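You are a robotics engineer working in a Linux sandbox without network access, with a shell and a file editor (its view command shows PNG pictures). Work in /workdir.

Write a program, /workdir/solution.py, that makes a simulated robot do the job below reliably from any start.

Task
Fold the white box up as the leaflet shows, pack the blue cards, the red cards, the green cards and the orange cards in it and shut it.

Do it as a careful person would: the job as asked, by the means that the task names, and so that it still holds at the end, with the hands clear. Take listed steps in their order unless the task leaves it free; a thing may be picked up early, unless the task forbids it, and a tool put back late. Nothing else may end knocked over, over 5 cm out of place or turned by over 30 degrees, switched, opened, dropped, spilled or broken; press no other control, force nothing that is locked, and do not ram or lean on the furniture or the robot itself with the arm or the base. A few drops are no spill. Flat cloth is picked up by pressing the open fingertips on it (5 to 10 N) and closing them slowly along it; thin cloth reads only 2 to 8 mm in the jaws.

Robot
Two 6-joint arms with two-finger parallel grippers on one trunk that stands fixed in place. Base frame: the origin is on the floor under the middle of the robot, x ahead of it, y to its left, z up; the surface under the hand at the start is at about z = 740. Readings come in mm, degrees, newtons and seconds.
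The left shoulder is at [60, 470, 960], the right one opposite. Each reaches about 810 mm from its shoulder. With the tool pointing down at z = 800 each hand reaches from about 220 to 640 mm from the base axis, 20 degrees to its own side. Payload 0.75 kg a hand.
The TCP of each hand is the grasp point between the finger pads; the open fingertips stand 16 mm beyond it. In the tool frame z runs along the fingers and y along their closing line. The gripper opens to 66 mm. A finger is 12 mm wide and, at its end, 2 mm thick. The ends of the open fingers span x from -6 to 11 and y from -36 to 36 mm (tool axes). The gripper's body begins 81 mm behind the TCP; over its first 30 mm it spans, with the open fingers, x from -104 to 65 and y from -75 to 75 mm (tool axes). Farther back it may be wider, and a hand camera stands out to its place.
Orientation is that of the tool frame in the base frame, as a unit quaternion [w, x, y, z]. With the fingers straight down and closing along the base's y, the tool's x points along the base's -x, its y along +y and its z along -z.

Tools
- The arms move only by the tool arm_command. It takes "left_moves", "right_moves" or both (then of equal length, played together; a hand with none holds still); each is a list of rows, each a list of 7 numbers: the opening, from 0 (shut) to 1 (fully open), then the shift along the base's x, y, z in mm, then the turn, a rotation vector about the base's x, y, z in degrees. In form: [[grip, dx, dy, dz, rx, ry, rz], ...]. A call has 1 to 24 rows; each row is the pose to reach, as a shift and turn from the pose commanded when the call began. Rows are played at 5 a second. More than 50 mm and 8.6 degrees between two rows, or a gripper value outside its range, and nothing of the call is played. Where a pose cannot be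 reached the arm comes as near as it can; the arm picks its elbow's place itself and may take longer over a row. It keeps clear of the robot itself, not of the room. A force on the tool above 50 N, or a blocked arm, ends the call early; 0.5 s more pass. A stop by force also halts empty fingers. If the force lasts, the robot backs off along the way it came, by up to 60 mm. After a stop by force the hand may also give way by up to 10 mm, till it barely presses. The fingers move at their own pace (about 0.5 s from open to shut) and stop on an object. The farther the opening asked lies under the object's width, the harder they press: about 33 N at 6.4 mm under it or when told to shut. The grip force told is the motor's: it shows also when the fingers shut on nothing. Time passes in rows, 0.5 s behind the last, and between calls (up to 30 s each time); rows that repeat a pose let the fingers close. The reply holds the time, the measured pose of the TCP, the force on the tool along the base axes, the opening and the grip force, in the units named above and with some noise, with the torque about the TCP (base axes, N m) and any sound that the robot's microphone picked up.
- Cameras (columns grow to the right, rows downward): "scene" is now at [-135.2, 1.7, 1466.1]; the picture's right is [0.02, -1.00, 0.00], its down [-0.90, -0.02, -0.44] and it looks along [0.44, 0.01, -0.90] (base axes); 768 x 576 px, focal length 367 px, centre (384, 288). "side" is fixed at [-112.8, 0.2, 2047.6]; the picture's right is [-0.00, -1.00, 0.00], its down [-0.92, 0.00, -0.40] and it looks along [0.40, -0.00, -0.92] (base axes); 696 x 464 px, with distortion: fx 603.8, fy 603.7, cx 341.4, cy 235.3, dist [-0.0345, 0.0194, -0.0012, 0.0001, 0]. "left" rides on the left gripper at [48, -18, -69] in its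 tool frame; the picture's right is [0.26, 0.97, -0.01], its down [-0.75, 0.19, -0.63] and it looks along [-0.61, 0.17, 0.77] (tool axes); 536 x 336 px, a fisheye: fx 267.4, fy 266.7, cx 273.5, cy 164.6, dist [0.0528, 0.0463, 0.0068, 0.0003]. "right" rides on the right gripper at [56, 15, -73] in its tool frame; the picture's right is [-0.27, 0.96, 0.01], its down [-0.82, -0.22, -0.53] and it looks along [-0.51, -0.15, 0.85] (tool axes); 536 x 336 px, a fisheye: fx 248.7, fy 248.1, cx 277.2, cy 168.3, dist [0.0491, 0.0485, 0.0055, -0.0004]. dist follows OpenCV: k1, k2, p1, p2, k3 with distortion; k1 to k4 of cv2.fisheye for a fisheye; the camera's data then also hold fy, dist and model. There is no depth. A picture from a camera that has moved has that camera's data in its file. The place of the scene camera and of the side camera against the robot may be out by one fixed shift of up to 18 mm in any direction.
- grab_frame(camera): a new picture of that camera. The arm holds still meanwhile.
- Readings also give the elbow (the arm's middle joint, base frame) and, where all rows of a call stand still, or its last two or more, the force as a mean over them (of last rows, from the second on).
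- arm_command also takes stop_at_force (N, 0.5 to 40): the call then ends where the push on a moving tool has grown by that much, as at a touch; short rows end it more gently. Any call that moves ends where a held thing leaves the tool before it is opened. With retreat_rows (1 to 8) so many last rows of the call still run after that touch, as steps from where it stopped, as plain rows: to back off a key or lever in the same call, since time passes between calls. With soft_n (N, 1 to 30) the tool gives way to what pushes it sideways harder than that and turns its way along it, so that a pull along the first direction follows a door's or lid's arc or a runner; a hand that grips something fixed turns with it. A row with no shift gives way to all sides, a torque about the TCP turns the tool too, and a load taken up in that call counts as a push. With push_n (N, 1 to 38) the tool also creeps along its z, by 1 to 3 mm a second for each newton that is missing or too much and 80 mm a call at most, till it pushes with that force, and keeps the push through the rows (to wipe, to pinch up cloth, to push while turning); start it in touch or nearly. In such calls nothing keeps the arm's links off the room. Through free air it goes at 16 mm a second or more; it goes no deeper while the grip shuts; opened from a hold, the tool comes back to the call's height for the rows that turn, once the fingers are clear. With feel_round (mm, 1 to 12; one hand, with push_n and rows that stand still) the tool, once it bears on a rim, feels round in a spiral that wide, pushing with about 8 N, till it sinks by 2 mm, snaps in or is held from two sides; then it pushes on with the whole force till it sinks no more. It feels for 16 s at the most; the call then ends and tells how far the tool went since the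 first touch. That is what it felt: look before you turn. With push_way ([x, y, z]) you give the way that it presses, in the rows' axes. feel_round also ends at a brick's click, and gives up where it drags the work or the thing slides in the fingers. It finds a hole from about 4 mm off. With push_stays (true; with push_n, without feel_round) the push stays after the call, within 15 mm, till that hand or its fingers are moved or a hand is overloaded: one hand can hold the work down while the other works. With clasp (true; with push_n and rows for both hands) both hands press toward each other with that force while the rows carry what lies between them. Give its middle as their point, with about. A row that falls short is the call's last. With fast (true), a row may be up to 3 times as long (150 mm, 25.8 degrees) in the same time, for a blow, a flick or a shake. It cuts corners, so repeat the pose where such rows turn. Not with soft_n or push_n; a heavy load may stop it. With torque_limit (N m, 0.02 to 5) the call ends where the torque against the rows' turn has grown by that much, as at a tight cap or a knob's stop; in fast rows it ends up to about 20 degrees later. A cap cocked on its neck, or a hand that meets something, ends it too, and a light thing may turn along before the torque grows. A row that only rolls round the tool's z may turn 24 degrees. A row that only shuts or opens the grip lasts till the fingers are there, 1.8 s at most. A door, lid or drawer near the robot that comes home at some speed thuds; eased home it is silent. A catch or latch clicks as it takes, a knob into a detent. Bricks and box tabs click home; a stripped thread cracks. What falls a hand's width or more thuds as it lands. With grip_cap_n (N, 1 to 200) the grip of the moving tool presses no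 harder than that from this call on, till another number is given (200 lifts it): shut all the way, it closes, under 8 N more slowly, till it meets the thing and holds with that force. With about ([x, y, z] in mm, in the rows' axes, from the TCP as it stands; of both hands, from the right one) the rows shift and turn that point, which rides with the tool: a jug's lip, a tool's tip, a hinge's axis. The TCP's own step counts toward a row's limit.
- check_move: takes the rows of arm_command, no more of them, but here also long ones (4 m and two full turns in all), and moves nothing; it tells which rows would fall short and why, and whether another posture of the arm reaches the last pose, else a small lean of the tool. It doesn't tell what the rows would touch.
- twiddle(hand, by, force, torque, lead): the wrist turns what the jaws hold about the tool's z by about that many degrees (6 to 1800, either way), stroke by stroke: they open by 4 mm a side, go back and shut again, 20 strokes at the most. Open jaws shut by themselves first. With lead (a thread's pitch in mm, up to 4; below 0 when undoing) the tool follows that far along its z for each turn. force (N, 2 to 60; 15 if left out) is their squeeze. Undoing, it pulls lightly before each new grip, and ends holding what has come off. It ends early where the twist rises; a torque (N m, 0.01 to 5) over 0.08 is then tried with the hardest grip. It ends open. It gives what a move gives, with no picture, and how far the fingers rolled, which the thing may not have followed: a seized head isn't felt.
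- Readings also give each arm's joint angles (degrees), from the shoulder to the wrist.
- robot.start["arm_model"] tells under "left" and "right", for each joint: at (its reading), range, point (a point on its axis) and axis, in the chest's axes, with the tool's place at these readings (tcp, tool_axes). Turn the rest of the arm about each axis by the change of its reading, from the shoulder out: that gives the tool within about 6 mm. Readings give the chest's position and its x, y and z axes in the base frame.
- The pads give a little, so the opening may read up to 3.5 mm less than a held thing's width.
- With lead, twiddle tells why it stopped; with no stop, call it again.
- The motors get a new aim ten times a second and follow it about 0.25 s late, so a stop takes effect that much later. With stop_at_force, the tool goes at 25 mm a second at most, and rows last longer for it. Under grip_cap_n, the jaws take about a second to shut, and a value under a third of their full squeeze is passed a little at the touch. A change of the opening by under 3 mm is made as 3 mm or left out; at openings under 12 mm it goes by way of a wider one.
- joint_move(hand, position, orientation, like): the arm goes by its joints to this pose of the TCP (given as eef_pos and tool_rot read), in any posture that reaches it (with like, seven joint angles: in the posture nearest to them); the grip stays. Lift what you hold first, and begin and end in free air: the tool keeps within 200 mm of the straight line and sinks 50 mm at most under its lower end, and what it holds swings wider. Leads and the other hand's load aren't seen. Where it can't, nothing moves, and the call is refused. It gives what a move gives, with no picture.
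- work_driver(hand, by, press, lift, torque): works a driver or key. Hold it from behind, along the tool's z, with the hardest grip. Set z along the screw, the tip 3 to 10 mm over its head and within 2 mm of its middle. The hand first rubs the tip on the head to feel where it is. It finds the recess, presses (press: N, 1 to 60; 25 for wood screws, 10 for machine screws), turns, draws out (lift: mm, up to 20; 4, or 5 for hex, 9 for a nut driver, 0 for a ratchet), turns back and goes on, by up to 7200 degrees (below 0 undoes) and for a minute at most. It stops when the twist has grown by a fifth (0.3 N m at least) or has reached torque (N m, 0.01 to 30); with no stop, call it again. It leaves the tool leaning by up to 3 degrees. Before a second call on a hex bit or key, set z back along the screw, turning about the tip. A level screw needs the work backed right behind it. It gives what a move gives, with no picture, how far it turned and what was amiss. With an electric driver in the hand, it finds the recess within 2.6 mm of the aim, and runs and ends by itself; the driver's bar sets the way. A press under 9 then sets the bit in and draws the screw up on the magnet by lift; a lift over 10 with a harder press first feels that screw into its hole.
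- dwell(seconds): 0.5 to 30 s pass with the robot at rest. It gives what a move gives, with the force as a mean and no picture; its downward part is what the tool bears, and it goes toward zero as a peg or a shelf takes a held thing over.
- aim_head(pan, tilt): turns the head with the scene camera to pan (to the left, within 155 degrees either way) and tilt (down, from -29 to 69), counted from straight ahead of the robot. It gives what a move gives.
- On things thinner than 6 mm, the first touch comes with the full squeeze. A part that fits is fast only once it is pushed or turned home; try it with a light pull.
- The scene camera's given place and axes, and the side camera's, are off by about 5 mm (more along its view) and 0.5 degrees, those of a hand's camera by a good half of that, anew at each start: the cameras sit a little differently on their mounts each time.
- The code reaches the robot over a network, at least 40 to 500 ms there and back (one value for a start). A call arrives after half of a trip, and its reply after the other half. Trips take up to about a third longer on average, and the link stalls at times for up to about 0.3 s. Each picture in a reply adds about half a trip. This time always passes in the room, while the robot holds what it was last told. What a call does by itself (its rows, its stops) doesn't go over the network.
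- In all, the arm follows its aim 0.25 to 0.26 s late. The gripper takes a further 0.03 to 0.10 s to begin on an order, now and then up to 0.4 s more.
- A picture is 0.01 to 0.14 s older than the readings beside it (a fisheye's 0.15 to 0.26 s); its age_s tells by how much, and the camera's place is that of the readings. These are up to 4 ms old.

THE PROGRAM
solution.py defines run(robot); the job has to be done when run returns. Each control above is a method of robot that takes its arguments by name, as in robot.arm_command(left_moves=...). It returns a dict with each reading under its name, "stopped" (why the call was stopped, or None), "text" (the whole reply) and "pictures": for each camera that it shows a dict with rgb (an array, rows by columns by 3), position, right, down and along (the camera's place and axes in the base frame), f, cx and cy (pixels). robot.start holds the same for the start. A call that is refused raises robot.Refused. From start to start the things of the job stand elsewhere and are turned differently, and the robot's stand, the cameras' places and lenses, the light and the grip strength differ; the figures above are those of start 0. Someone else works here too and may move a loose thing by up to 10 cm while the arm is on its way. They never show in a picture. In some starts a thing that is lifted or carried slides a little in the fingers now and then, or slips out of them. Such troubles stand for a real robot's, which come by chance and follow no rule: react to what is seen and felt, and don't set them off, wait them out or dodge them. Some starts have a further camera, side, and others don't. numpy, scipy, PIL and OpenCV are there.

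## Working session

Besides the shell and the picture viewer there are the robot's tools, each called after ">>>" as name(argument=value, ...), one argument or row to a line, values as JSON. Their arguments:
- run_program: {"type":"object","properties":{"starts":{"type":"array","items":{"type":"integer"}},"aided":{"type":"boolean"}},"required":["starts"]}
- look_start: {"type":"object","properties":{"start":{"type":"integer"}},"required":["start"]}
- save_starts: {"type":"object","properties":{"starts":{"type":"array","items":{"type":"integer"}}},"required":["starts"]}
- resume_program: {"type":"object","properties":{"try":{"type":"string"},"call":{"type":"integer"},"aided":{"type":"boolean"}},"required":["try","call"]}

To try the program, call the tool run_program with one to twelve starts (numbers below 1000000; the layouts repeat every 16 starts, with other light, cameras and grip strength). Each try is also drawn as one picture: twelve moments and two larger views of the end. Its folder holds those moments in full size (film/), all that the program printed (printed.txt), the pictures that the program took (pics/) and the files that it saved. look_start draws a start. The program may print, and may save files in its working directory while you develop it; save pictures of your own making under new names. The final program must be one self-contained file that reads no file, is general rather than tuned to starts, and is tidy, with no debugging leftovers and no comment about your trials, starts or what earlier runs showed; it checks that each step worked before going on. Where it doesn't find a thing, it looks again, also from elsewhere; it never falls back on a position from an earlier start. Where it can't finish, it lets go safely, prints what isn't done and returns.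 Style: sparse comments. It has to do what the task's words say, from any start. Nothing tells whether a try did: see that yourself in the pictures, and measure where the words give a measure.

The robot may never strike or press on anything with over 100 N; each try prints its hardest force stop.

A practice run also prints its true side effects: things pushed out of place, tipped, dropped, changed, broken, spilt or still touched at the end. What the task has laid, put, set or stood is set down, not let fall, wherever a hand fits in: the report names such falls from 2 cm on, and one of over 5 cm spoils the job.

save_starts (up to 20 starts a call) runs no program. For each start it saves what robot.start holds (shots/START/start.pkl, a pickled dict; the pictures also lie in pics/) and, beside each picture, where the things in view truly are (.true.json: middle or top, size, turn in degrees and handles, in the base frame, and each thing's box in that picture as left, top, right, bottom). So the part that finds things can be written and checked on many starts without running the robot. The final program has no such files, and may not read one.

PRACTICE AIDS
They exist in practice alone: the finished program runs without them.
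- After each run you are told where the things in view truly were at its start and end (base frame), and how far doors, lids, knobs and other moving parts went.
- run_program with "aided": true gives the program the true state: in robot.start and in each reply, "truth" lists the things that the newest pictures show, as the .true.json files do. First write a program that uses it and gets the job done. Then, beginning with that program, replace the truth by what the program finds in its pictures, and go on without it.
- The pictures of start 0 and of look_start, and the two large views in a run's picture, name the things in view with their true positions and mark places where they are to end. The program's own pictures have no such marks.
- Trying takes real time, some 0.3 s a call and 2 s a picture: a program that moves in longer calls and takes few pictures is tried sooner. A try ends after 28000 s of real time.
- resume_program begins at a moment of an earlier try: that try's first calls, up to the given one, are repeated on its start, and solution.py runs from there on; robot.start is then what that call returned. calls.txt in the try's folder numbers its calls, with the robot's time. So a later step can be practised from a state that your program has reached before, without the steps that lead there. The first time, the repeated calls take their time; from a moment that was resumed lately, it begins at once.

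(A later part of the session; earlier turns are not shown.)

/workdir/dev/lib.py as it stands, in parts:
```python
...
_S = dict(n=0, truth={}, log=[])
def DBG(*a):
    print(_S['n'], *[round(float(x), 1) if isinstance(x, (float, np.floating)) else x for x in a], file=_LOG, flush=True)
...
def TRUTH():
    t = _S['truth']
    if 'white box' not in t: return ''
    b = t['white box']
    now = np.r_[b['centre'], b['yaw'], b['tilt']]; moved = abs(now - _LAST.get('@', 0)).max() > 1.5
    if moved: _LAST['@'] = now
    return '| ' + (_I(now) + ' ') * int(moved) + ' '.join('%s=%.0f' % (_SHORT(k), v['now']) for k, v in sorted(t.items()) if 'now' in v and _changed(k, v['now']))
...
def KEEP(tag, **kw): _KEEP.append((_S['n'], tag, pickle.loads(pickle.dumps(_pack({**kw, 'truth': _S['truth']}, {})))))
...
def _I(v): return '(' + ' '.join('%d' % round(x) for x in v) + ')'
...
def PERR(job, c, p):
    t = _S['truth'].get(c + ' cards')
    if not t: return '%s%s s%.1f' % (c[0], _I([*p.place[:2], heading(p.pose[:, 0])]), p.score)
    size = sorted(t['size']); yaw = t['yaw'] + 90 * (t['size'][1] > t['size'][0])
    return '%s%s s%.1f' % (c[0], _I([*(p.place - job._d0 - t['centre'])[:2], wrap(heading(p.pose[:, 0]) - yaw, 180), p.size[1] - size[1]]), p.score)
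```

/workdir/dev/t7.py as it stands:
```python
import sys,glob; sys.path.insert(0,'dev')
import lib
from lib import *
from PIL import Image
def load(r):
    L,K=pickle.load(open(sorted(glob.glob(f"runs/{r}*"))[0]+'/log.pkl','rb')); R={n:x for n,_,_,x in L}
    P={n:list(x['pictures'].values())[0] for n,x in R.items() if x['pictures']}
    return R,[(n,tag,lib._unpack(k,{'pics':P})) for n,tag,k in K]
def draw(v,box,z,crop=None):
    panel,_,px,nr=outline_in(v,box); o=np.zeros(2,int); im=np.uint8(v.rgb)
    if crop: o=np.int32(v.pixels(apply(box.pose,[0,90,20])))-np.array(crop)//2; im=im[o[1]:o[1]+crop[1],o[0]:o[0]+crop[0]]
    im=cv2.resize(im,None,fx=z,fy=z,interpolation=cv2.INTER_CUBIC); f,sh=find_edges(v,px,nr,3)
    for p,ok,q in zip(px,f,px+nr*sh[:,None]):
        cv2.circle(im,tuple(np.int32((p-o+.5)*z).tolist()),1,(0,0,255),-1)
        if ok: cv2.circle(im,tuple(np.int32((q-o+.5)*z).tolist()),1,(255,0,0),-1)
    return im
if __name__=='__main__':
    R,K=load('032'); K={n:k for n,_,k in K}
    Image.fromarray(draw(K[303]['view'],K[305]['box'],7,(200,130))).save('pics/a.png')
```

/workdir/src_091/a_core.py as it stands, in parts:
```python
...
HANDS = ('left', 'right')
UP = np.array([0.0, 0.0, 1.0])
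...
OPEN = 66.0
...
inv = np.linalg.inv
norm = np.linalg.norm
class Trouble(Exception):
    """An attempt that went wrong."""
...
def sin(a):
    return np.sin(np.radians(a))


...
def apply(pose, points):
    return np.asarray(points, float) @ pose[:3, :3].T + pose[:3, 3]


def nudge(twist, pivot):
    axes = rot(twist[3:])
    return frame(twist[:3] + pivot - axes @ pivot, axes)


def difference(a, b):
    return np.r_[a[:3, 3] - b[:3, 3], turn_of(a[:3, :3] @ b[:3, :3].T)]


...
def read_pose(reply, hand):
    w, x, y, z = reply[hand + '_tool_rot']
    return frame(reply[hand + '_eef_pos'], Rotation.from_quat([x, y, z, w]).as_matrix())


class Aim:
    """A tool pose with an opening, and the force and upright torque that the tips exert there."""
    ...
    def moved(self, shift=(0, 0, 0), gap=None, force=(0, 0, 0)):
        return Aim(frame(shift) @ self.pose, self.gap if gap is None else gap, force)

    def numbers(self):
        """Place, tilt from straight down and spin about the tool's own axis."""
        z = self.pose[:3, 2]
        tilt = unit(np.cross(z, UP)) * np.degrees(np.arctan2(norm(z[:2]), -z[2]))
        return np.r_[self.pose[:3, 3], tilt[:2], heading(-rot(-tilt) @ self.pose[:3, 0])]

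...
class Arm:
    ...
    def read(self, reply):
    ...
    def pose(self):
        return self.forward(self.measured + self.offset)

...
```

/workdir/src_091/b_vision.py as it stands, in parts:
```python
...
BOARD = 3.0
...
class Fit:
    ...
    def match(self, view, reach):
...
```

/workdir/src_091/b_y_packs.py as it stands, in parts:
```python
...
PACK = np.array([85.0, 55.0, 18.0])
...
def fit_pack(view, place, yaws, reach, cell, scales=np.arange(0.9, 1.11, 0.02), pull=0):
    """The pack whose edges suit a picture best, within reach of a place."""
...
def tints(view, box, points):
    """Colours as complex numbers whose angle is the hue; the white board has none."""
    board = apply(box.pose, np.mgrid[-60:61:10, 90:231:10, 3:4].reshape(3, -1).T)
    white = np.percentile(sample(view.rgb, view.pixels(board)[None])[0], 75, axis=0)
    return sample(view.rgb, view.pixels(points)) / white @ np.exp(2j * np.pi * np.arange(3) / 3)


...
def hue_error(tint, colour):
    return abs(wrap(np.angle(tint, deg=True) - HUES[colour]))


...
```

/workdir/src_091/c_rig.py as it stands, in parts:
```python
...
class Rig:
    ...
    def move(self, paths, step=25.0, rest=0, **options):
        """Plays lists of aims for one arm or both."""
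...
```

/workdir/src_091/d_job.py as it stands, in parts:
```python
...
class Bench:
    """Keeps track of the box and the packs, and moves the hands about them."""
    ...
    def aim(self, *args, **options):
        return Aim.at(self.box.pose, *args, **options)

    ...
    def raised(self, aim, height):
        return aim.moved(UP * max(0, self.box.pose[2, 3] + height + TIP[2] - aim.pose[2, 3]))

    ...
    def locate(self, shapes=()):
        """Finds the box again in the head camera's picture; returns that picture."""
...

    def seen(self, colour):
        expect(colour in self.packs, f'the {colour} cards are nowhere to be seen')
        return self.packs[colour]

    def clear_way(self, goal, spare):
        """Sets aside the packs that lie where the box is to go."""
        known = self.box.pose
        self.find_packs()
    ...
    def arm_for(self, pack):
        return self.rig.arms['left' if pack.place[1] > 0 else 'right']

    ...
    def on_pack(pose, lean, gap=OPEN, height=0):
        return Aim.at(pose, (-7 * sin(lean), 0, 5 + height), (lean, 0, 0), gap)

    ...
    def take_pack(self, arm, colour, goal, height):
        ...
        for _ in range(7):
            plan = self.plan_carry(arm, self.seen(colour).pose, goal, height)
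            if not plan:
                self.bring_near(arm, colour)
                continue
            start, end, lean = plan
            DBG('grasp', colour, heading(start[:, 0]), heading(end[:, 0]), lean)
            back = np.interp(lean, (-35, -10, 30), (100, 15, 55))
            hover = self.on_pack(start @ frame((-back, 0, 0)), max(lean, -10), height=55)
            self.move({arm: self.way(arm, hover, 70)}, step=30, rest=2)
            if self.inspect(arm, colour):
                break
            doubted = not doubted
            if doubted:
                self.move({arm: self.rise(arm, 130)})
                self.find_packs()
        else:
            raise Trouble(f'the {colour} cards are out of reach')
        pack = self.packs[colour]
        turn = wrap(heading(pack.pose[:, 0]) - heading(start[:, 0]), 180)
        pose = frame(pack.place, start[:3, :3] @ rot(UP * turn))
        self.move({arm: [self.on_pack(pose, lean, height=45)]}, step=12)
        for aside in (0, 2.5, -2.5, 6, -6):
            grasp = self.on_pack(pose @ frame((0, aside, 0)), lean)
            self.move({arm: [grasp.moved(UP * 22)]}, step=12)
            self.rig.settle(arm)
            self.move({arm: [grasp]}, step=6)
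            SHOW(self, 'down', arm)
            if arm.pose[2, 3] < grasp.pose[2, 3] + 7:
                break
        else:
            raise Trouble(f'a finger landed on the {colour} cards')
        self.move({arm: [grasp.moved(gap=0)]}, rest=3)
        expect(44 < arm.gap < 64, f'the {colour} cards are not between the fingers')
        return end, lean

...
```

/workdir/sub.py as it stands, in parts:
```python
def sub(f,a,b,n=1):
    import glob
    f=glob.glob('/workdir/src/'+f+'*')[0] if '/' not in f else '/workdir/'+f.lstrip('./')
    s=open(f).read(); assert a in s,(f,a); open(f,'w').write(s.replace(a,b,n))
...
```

```bash
cd /workdir && cat src/c_rig.py; sed -n 95,259p src/a_core.py
```

```text
# --------------------------------------------------------------- the robot

class Rig:
    """Moves both arms and takes pictures, in one calibrated frame."""

    def __init__(self, robot):
        self.robot = robot
        self.arms = {hand: Arm(robot.start, hand) for hand in HANDS}
        self.head_error = np.eye(4)
        self.clicks = 0

    def take(self, reply):
        self.clicks += reply['text'].count('click')
        for arm in self.arms.values():
            arm.read(reply)
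        return reply

    def move(self, paths, step=25.0, rest=0, **options):
        """Plays lists of aims for one arm or both."""
        rows = {arm: arm.rows(aims, step) for arm, aims in paths.items()}
        length = max(map(len, rows.values())) + rest
        rows = {arm: aims + aims[-1:] * (length - len(aims)) for arm, aims in rows.items()}
        done = 0
        while done < length:
            stop = self.play({arm: aims[done:done + 24] for arm, aims in rows.items()}, options)
            if not stop:
                done += 24
                continue
            row = re.search(r'row (\d+)', stop)
            done = min(length, done + (max(1, int(row[1])) if row else 1))
            aims = {arm: rows[arm][done - 1] if arm in rows else arm.aim
                    for arm in self.arms.values()}
            self.regain()
            expect('left the tool' in stop, stop)
            self.move({arm: [aim] for arm, aim in aims.items()}, step)

    def play(self, rows, options):
        """One call; returns why it ended early, if it did."""
        try:
            poses = {arm: [*map(arm.order, aims)] for arm, aims in rows.items()}
            moves = {arm.hand + '_moves': [
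                [float(np.clip(aim.gap / OPEN, 0, 1)), *difference(pose, arm.command).tolist()]
                for aim, pose in zip(aims, poses[arm])] for arm, aims in rows.items()}
            reply = self.take(self.robot.arm_command(**moves, **options))
        except (Trouble, self.robot.Refused) as refusal:
            return f'refused: {refusal}'
        for arm in rows:
            arm.command = poses[arm][-1]
        short = re.search(r'.*out of reach.*', reply['text'])
        slack = all(arm.is_slack() for arm in self.arms.values())
        return reply['stopped'] or short and short[0] or slack and 'the arms gave way'

    def regain(self):
        """After a stop, gives both arms a known command again, where they stand."""
        for arm in self.arms.values():
            arm.q = arm.measured + arm.offset
            arm.command = arm.order(Aim(arm.pose, arm.aim.gap))
            x, y, z, w = Rotation.from_matrix(arm.command[:3, :3]).as_quat().tolist()
            try:
                self.take(self.robot.joint_move(
                    hand=arm.hand, position=arm.command[:3, 3].tolist(),
                    orientation=[w, x, y, z], like=arm.angles))
            except self.robot.Refused:
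                arm.command = arm.reading

    def settle(self, arm, tolerance=1.0):
        """In free air, trims the command till the tool is on its aim."""
        for _ in range(3):
            if norm(difference(arm.pose, arm.aim.pose)[:3]) < tolerance:
                return
            error = arm.q - arm.measured - arm.offset
            arm.trim = np.clip(arm.trim + 0.7 * error, -1.5, 1.5)
            arm.sense = np.clip(arm.sense + error / 0.15, -1, 1)
            self.move({arm: [arm.aim]})

    def picture(self, camera):
        return View(self.robot.grab_frame(camera=camera)['pictures'][camera])

    def view(self, camera):
        view = self.picture(camera)
        if camera in HANDS:
            arm = self.arms[camera]
            view.pose = arm.pose @ arm.mount @ inv(arm.reading) @ view.pose
            view.pivot, view.doubt = arm.pose[:3, 3], (1.5, 0.4)
        else:
            view.pose = self.head_error @ view.pose
        return view
    """Tool axes for a hand leaning that way; at spin 0 its camera is on the -u side."""
    z = -unit([sin(lean_u) / cos(lean_u), sin(lean_v) / cos(lean_v), 1])
    y = unit(np.cross(z, [-cos(spin), -sin(spin), 0]))
    return np.array([np.cross(y, z), y, z]).T


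def read_pose(reply, hand):
    w, x, y, z = reply[hand + '_tool_rot']
    return frame(reply[hand + '_eef_pos'], Rotation.from_quat([x, y, z, w]).as_matrix())


class Aim:
    """A tool pose with an opening, and the force and upright torque that the tips exert there."""

    def __init__(self, pose, gap, force=(0, 0, 0), twist=0):
        self.pose, self.gap, self.force, self.twist = pose, gap, np.array(force, float), twist

    @classmethod
    def at(cls, where, point, stance, gap, finger=0, force=(0, 0, 0)):
        """Puts a fingertip (finger: its side on the tool's y) on a point of a frame."""
        axes = attitude(*stance)
        tip = TIP + [0, finger * gap / 2, 0]
        local = frame(point - axes @ tip + UP * 5 * abs(axes[2, 0]), axes)
        mirror = np.diag([1, np.sign(np.linalg.det(where)), 1, 1])
        return cls(where @ local @ mirror, gap, where[:3, :3] @ force)

    def moved(self, shift=(0, 0, 0), gap=None, force=(0, 0, 0)):
        return Aim(frame(shift) @ self.pose, self.gap if gap is None else gap, force)

    def numbers(self):
        """Place, tilt from straight down and spin about the tool's own axis."""
        z = self.pose[:3, 2]
        tilt = unit(np.cross(z, UP)) * np.degrees(np.arctan2(norm(z[:2]), -z[2]))
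        return np.r_[self.pose[:3, 3], tilt[:2], heading(-rot(-tilt) @ self.pose[:3, 0])]

    def toward(self, other, t):
        a, b = (np.r_[aim.numbers(), aim.gap, aim.force, aim.twist] for aim in (self, other))
        n = a + (b - a) * t
        return Aim(frame(n[:3], rot([*n[3:5], 0]) @ attitude(0, 0, n[5])), n[6], n[7:10], n[10])


# -------------------------------------------------------------------- arms

class Arm:
    """Kinematics of one arm, with its sag, friction and softness."""

    JOINTS = [0, 1, 3, 4, 5, 6]
    FRICTION = np.array([0.25, 0.75, 0.43, 0.17, 0.17, 0.33])
    SOFTNESS = np.degrees(1e-3) / np.array([95.0, 265.0, 220.0, 60.0, 75.0, 20.0])
    BODY = [*product((-30, 10, 50), (-68, 68), (-111, -81))]

    def __init__(self, start, hand):
        model = start['arm_model'][hand]
        chest = np.array(start['chest position'])
        self.hand = hand
        self.side = 1 if hand == 'left' else -1
        self.home = np.array(model['at'])[self.JOINTS]
        self.points = np.array(model['point'])[self.JOINTS] + chest
        self.axes = unit(np.array(model['axis'])[self.JOINTS])
        self.limits = np.array(model['range'])[self.JOINTS]
        self.tool = frame(model['tcp'] + chest, squared_up(model['tool_axes']))
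        self.offset = np.zeros(6)
        self.mount = np.eye(4)
        self.trim = np.zeros(6)
        self.sense = np.zeros(6)
        self.read(start)
        self.q = self.measured
        self.aim = Aim(self.forward(self.q), self.gap)
        self.command = self.forward(self.q - 0.72 * self.sag(*self.chain(self.q)[:2]))

    def chain(self, q):
        """Tool pose, Jacobian and the joints' places."""
        turns = rot(self.axes * (q - self.home)[:, None])
        axes, points = np.empty((6, 3)), np.empty((6, 3))
        turned, shift = np.eye(3), np.zeros(3)
        for j in range(6):
            axes[j], points[j] = turned @ self.axes[j], turned @ self.points[j] + shift
            turned = turned @ turns[j]
            shift = points[j] - turned @ self.points[j]
        pose = frame(shift, turned) @ self.tool
        return pose, np.vstack([np.cross(axes, pose[:3, 3] - points).T, axes.T]), points

    def forward(self, q):
        return self.chain(q)[0]

    def inverse(self, pose, q):
        for _ in range(40):
            now, jacobian, _ = self.chain(q)
            error = difference(pose, now)
            if abs(error).max() < 0.01:
                return q
            error[3:] = np.radians(error[3:])
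            step = np.degrees(np.linalg.solve(jacobian, error))
            q = q + step * min(1, 20 / abs(step).max())
        return None

    @staticmethod
    def sag(pose, jacobian):
        hand = -np.cross(jacobian[3:].T, pose[:3, 2])[:, 2]
        wrist = (-jacobian[2] - 200 * hand) / 300
        return np.array([0, 0.9 * wrist[1] - 0.3 * wrist[2] + 0.25 * hand[1],
                         0.7 * wrist[2], 0.55 * hand[3], 0.5 * hand[4], 0])

    def read(self, reply):
        self.reading = read_pose(reply, self.hand)
        self.angles = list(reply[self.hand + '_joint angles'])
        rough = np.array(self.angles)[self.JOINTS]
        finer = self.inverse(self.reading, rough)
        self.measured = rough if finer is None else finer
        self.gap = reply[self.hand + '_finger_gap']
        self.force = -np.array(reply[self.hand + '_ft_force'])

    @property
    def pose(self):
        return self.forward(self.measured + self.offset)

    def is_slack(self):
        """Whether it was told to push hard and does not."""
        return norm(self.aim.force) > 20 and self.force @ unit(self.aim.force) < 8

    def span(self, pose):
        return apply(pose, WRIST) - self.points[1]

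    def eased(self, pose):
        """The pose, leaned a little toward the shoulder where the arm would be stretched out."""
        axis = np.cross(pose[:3, :3] @ (TIP - WRIST), unit(self.span(pose)))
        lean = np.clip(np.degrees((norm(self.span(pose)) - 573) / norm(axis)), 0, 8)
        return nudge(np.r_[0, 0, 0, unit(axis) * lean], apply(pose, TIP)) @ pose

    def cleared(self, pose):
        """The pose, leaned a little ahead where the gripper's body would meet the robot's stand."""
        x, _, z = apply(pose, self.BODY).T
        lean = np.clip(np.minimum(188 - x, 862 - z).max() / 1.5, 0, 10)
        return nudge(np.r_[0, 0, 0, 0, lean, 0], apply(pose, TIP)) @ pose

    def strain(self, aim):
        """Zero for an easy pose; grows toward the ends of the reach and of the joints."""
        reach = norm(self.span(aim.pose))
        q = self.inverse(aim.pose, self.home) if reach < 590 else None
        if q is None:
            return 1000.0
        room = min(np.delete(q - self.limits[:, 0], 2).min(), (self.limits[:, 1] - q).min())
        return 3 * (max(0, reach - 560) + max(0, 25 - room) + max(0, 30 - q[4]))

    def rows(self, aims, step):
        """The way through these aims, cut into short rows."""
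        rows, last = [], self.aim
        for aim in aims:
            change = aim.numbers() - last.numbers()
            count = 1 + int(max(norm(change[:3]) / step, norm(change[3:]) / 6.5,
                                norm(aim.force - last.force) / 8))
            rows += [last.toward(aim, (k + 1) / count) for k in range(count)]
            last = aim
        return rows

    def order(self, aim):
        """The pose to command next so that the tool truly follows the aim."""
        q = self.inverse(self.eased(aim.pose), self.q)
        expect(q is not None, f'a place is out of reach of the {self.hand} arm')
        self.sense = np.clip(self.sense + (q - self.q) / 0.2, -1, 1)
        self.q, self.aim = q, aim
        pose, jacobian, _ = self.chain(q)
        load = np.r_[aim.force, np.cross(pose[:3, :3] @ TIP, aim.force) + aim.twist * UP]
        lead = self.trim + self.FRICTION * self.sense + self.SOFTNESS * (load @ jacobian)
        return self.cleared(self.forward(q - self.offset - self.sag(pose, jacobian) + lead))
```

```bash
cd /workdir && cat > dev/t67.py <<'E'
# slides of a carried pack in the fingers (truth), over all aided runs
import sys; sys.path.insert(0,'/workdir/dev')
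from t7 import *
N=0; H=[]
for d in sorted(glob.glob('runs/0[6-9][0-9]_start*')+glob.glob('runs/1[0-9][0-9]_start*')):
    if len(sys.argv)>1 and d[5:8] not in sys.argv[1:]: continue
    try: L,K=pickle.load(open(d+'/log.pkl','rb'))
    except Exception: continue
    for hand in HANDS:
        seq=[]
        for n,name,kw,r in L:
            if name!='arm_command': continue
            T={t['name']:t for t in r.get('truth',[]) if 'cards' in t['name']}
            P=read_pose(r,hand); g=r[hand+'_finger_gap']
            held=48<g<61 and r[hand+'_finger_force']>10
            if held and T:
                c=seq[0][1] if seq else min(T,key=lambda c:norm(T[c]['centre']-P[:3,3]))
                if c in T and (seq or norm(T[c]['centre']-P[:3,3])<50): seq.append((n,c,apply(inv(P),T[c]['centre']),T[c]['centre'][2],g,r[hand+'_finger_force']))
            elif seq and not held:
                N+=1; D=np.array([s[2]-seq[0][2] for s in seq]); lost=g<40
                if lost or abs(D).max()>3.5: print(d[5:],seq[0][0],seq[0][1][:3],'F%.0f'%seq[0][5],'LOST '+str(r['stopped'])[:18] if lost else '',*[(lib._I(x),int(s[3]-seq[0][3])) for x,s in list(zip(D,seq))[1:3]+list(zip(D,seq))[3:][-1:]])
                seq=[]
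print(N)
E
timeout 560 python3 dev/t67.py | cut -c1-170 | tail -70
```

```text
090_start91 441 red F33  ('(1 0 0)', 65) ('(7 -2 -3)', 65) ('(7 -3 -3)', 3)
090_start91 481 ora F33  ('(0 -1 0)', 57) ('(-6 -3 1)', 63) ('(-6 -3 2)', 20)
090_start92 477 gre F33  ('(-1 1 1)', 66) ('(0 1 7)', 60) ('(1 1 5)', 20)
090_start92 45 red F33  ('(0 0 1)', 30) ('(0 -2 5)', 27) ('(-1 -2 4)', 0)
090_start93 416 blu F21  ('(0 2 1)', 60) ('(-2 5 6)', 59) ('(-1 4 7)', 3)
090_start93 510 ora F21  ('(0 1 0)', 64) ('(-1 0 5)', 63) ('(0 1 5)', 22)
090_start93 441 red F21  ('(0 0 1)', 58) ('(7 1 2)', 59) ('(7 1 1)', 3)
090_start93 463 gre F21  ('(0 0 0)', 64) ('(-4 2 4)', 66) ('(-4 2 4)', 22)
090_start94 564 blu F33  ('(-1 0 0)', 65) ('(4 4 -4)', 69) ('(5 4 -3)', 3)
090_start94 583 red F33  ('(-1 0 0)', 57) ('(-6 -1 -1)', 62) ('(-7 -2 -1)', 3)
090_start94 611 gre F33  ('(-2 0 1)', 65) ('(-4 2 2)', 63) ('(-4 1 2)', 22)
090_start96 465 red F33  ('(0 0 0)', 66) ('(-3 0 7)', 65) ('(-3 1 6)', 4)
090_start96 516 ora F33 LOST stopped in row 6 (
090_start96 532 ora F33  ('(0 0 -1)', 64) ('(-4 -1 5)', 64) ('(-4 -1 5)', 23)
090_start96 446 blu F33  ('(1 -1 -1)', 67) ('(6 -3 -2)', 68) ('(6 -4 -1)', 3)
090_start96 498 gre F34  ('(0 -1 0)', 63) ('(4 -3 0)', 65) ('(5 -4 -1)', 22)
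090_start97 465 red F32  ('(-3 0 0)', 65) ('(-10 2 6)', 61) ('(-10 1 6)', 3)
090_start97 506 ora F33  ('(-1 -1 0)', 63) ('(-6 3 0)', 66) ('(-5 2 0)', 20)
090_start98 520 gre F22  ('(-1 -1 0)', 67) ('(2 2 -4)', 66) ('(2 2 -4)', 21)
090_start98 541 ora F22  ('(0 0 0)', 68) ('(2 1 -4)', 67) ('(3 2 -4)', 21)
090_start98 498 red F22  ('(1 1 1)', 58) ('(4 2 -1)', 60) ('(4 2 -3)', 3)
090_start99 423 blu F25  ('(0 0 1)', 65) ('(5 -1 0)', 63) ('(4 0 -1)', 3)
090_start99 455 red F25  ('(-1 0 0)', 61) ('(-5 -2 3)', 61) ('(-4 -3 4)', 3)
091_start101 72 blu F21  ('(-1 0 -1)', 31) ('(-4 0 -1)', 32) ('(-4 2 -1)', 0)
091_start101 516 blu F21  ('(0 -1 0)', 66) ('(-4 -3 1)', 65) ('(-4 -4 1)', 3)
091_start101 572 gre F21 LOST stopped in row 20  ('(0 1 0)', 64)
091_start101 42 ora F21  ('(-1 0 0)', 30) ('(-3 -6 0)', 32) ('(-3 -7 -1)', 1)
091_start101 551 red F21  ('(-1 1 0)', 58) ('(2 6 -7)', 62) ('(2 5 -8)', 3)
091_start102 451 gre F33  ('(-2 2 0)', 66) ('(-8 3 -4)', 65) ('(-8 4 -5)', 22)
091_start102 468 ora F33  ('(0 -1 1)', 63) ('(2 -4 -5)', 64) ('(2 -4 -6)', 22)
091_start102 429 red F33  ('(-1 0 0)', 65) ('(5 -2 -5)', 65) ('(4 -2 -6)', 3)
091_start103 492 blu F29  ('(-1 1 0)', 61) ('(4 1 6)', 57) ('(4 1 6)', 3)
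091_start103 526 gre F28  ('(-1 0 1)', 65) ('(-4 -1 3)', 68) ('(-3 0 3)', 21)
091_start103 235 ora F28  ('(1 0 1)', 29) ('(-4 -3 0)', 28) ('(-3 -3 0)', 0)
091_start103 509 red F28  ('(0 0 1)', 62) ('(4 0 0)', 63) ('(4 1 0)', 3)
091_start103 544 ora F28 LOST stopped in row 5 (
091_start103 564 ora F28  ('(0 0 1)', 65) ('(-7 5 2)', 67) ('(-7 5 1)', 23)
091_start104 481 blu F33  ('(-1 0 1)', 63) ('(-8 -4 8)', 61) ('(-9 -4 7)', 3)
091_start104 502 red F33  ('(-1 0 1)', 65) ('(-7 0 7)', 63) ('(-9 0 7)', 3)
091_start104 524 gre F33  ('(0 0 0)', 66) ('(-3 2 6)', 67) ('(-3 1 6)', 20)
091_start105 562 red F33  ('(0 1 0)', 62) ('(-3 4 5)', 63) ('(-2 4 5)', 3)
091_start105 541 blu F34  ('(0 -1 0)', 65) ('(6 -2 1)', 66) ('(7 -4 1)', 3)
091_start105 600 ora F33  ('(3 -1 -1)', 64) ('(9 1 4)', 66) ('(9 -1 3)', 20)
091_start70 64 ora F24  ('(0 1 0)', 32) ('(4 1 0)', 30) ('(3 1 0)', 0)
091_start70 442 gre F24  ('(-1 0 0)', 65) ('(-3 1 -6)', 64) ('(-4 -1 -4)', 22)
091_start70 459 ora F24  ('(1 -1 1)', 61) ('(3 -3 -6)', 65) ('(3 -3 -7)', 23)
091_start70 404 blu F24  ('(0 1 0)', 59) ('(-3 3 0)', 61) ('(-4 2 0)', 3)
091_start70 423 red F24  ('(0 0 0)', 66) ('(5 -2 -5)', 64) ('(5 -2 -6)', 3)
091_start88 43 blu F30  ('(-1 0 2)', 30) ('(1 4 1)', 31) ('(2 3 0)', 0)
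091_start88 493 blu F30  ('(0 1 1)', 65) ('(-8 -4 7)', 65) ('(-8 -3 7)', 3)
091_start88 514 red F30  ('(0 0 0)', 63) ('(-7 -1 7)', 61) ('(-8 -1 6)', 3)
091_start88 532 gre F31  ('(-1 -1 0)', 65) ('(-3 1 6)', 68) ('(-3 0 6)', 21)
091_start90 390 blu F33  ('(-1 0 0)', 65) ('(-8 -1 5)', 64) ('(-7 -1 4)', 3)
091_start90 425 gre F33  ('(0 1 1)', 65) ('(-7 -3 5)', 65) ('(-7 -4 5)', 19)
091_start90 445 ora F34  ('(0 0 0)', 58) ('(-1 0 -3)', 61) ('(-2 0 -3)', 20)
091_start93 420 blu F21  ('(0 2 0)', 62) ('(-1 6 6)', 58) ('(-1 4 6)', 3)
091_start93 485 ora F21  ('(-1 1 0)', 64) ('(-1 0 7)', 63) ('(0 2 6)', 22)
091_start93 446 red F21  ('(0 0 0)', 58) ('(7 1 1)', 60) ('(7 1 1)', 3)
091_start93 468 gre F21  ('(1 -1 0)', 65) ('(-4 1 4)', 67) ('(-3 1 4)', 22)
091_start94 405 blu F33  ('(0 1 0)', 64) ('(5 4 -3)', 66) ('(5 4 -3)', 3)
091_start94 424 red F33  ('(0 0 1)', 56) ('(-6 -2 -1)', 60) ('(-7 -1 -1)', 3)
091_start94 446 gre F33  ('(1 0 1)', 65) ('(-3 1 3)', 64) ('(-2 2 3)', 22)
091_start96 493 red F33  ('(-1 0 0)', 66) ('(-3 -1 6)', 66) ('(-3 1 6)', 3)
091_start96 531 ora F34  ('(0 0 0)', 65) ('(-4 -1 5)', 65) ('(-3 -1 6)', 22)
091_start96 474 blu F34  ('(1 0 0)', 66) ('(6 -3 -2)', 67) ('(5 -3 -1)', 3)
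091_start96 511 gre F33  ('(1 0 0)', 65) ('(3 -2 4)', 60) ('(4 -3 5)', 22)
091_start98 436 gre F22  ('(0 -1 1)', 66) ('(1 1 -4)', 65) ('(2 2 -4)', 21)
091_start98 389 blu F22  ('(0 0 0)', 64) ('(-3 -2 -2)', 64) ('(-4 0 -3)', 3)
091_start98 417 red F22  ('(0 1 0)', 59) ('(3 2 -2)', 62) ('(3 2 -2)', 3)
641
```

```bash
cd /workdir && timeout 560 python3 dev/t67.py | grep LOST | cut -c1-120; cat > dev/t68.py <<'E'
import re,glob,sys,numpy as np
R=[]
for f in sorted(sum((glob.glob(f'runs/{a}*/log.txt') for a in sys.argv[1:]),[])):
    lean=z=None
    for l in open(f):
        if m:=re.match(r'\d+ grasp (\w+) \S+ \S+ (\S+)',l): c,lean=m[1],float(m[2])
        if m:=re.match(r'\d+ down \((\S+) (\S+) (\S+)\) d\(\S+ \S+ (\S+)\) F\(\S+ \S+ (\S+)\)',l): z,dz,fz=int(m[3]),int(m[4]),int(m[5])
        if m:=re.match(r'\d+ set \((\S+) (\S+) (\S+)\)',l):
            inbox=abs(int(m[2]))<60
            R.append((lean,z,dz,fz,int(m[3])-z-inbox*(3+18*(c in('green','orange'))),f[5:-8],c))
A=np.array([r[:5] for r in R],float)
for k,n in ((1,'z'),(2,'dz'),(3,'fz'),(4,'slide')): print(n,dict(zip(*[x.astype(int).tolist() for x in np.unique(A[:,k],return_counts=True)])))
for l in np.unique(A[:,0]): print(l,(A[:,0]==l).sum(),A[A[:,0]==l,1].mean().round(1),end='; ')
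print([r for r in R if r[4]>3])
E
python3 dev/t68.py 069 071 08 09
```

```text
067_start21 441 blu F28 LOST stopped in row 6 (
067_start23 566 gre F33 LOST stopped in row 6 (
069_start35 505 gre F23 LOST stopped in row 5 (
069_start36 417 red F33 LOST stopped in row 6 (
069_start37 74 blu F33 LOST stopped in row 3 (
069_start40 61 gre F25 LOST stopped in row 3 (
090_start101 75 blu F21 LOST stopped in row 14  ('(-1 -1 0)', 32)
090_start96 516 ora F33 LOST stopped in row 6 (
091_start101 572 gre F21 LOST stopped in row 20  ('(0 1 0)', 64)
091_start103 544 ora F28 LOST stopped in row 5 (
z {2: 11, 3: 33, 4: 58, 5: 69, 6: 70, 7: 74, 8: 68, 9: 42, 10: 30, 11: 9, 12: 6, 13: 3, 15: 1}
dz {-3: 5, -2: 22, -1: 88, 0: 165, 1: 113, 2: 52, 3: 19, 4: 6, 5: 3, 6: 1}
fz {1: 32, 2: 284, 3: 154, 4: 2, 6: 1, 13: 1}
slide {-5: 3, -4: 6, -3: 28, -2: 45, -1: 109, 0: 186, 1: 46, 2: 28, 3: 10, 4: 6, 5: 3, 6: 1, 7: 1, 8: 1, 9: 1}
-35.0 3 11.3; -30.0 1 10.0; -20.0 44 7.8; -15.0 34 7.4; -10.0 22 6.7; -5.0 15 5.1; 0.0 130 5.8; 5.0 38 5.4; 10.0 36 4.1; 15.0 10 6.3; 20.0 92 6.9; 25.0 43 8.3; 30.0 6 9.2; [(-10.0, 5, 1, 2, 7, '069_start38', 'blue'), (20.0, 4, -1, 3, 9, '069_start46', 'green'), (10.0, 2, -2, 3, 4, '084_start64', 'blue'), (20.0, 5, 0, 3, 5, '084_start75', 'red'), (30.0, 9, 1, 2, 5, '084_start75', 'green'), (20.0, 4, -1, 2, 4, '084_start79', 'green'), (0.0, 8, 0, 1, 4, '086_start89', 'green'), (10.0, 3, -1, 2, 5, '086_start89', 'blue'), (25.0, 8, 0, 3, 4, '090_start92', 'green'), (20.0, 3, -2, 3, 4, '090_start94', 'green'), (20.0, 6, 0, 2, 6, '090_start97', 'red'), (-15.0, 9, 1, 2, 4, '091_start103', 'blue'), (10.0, 3, -1, 2, 8, '091_start96', 'green')]
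```

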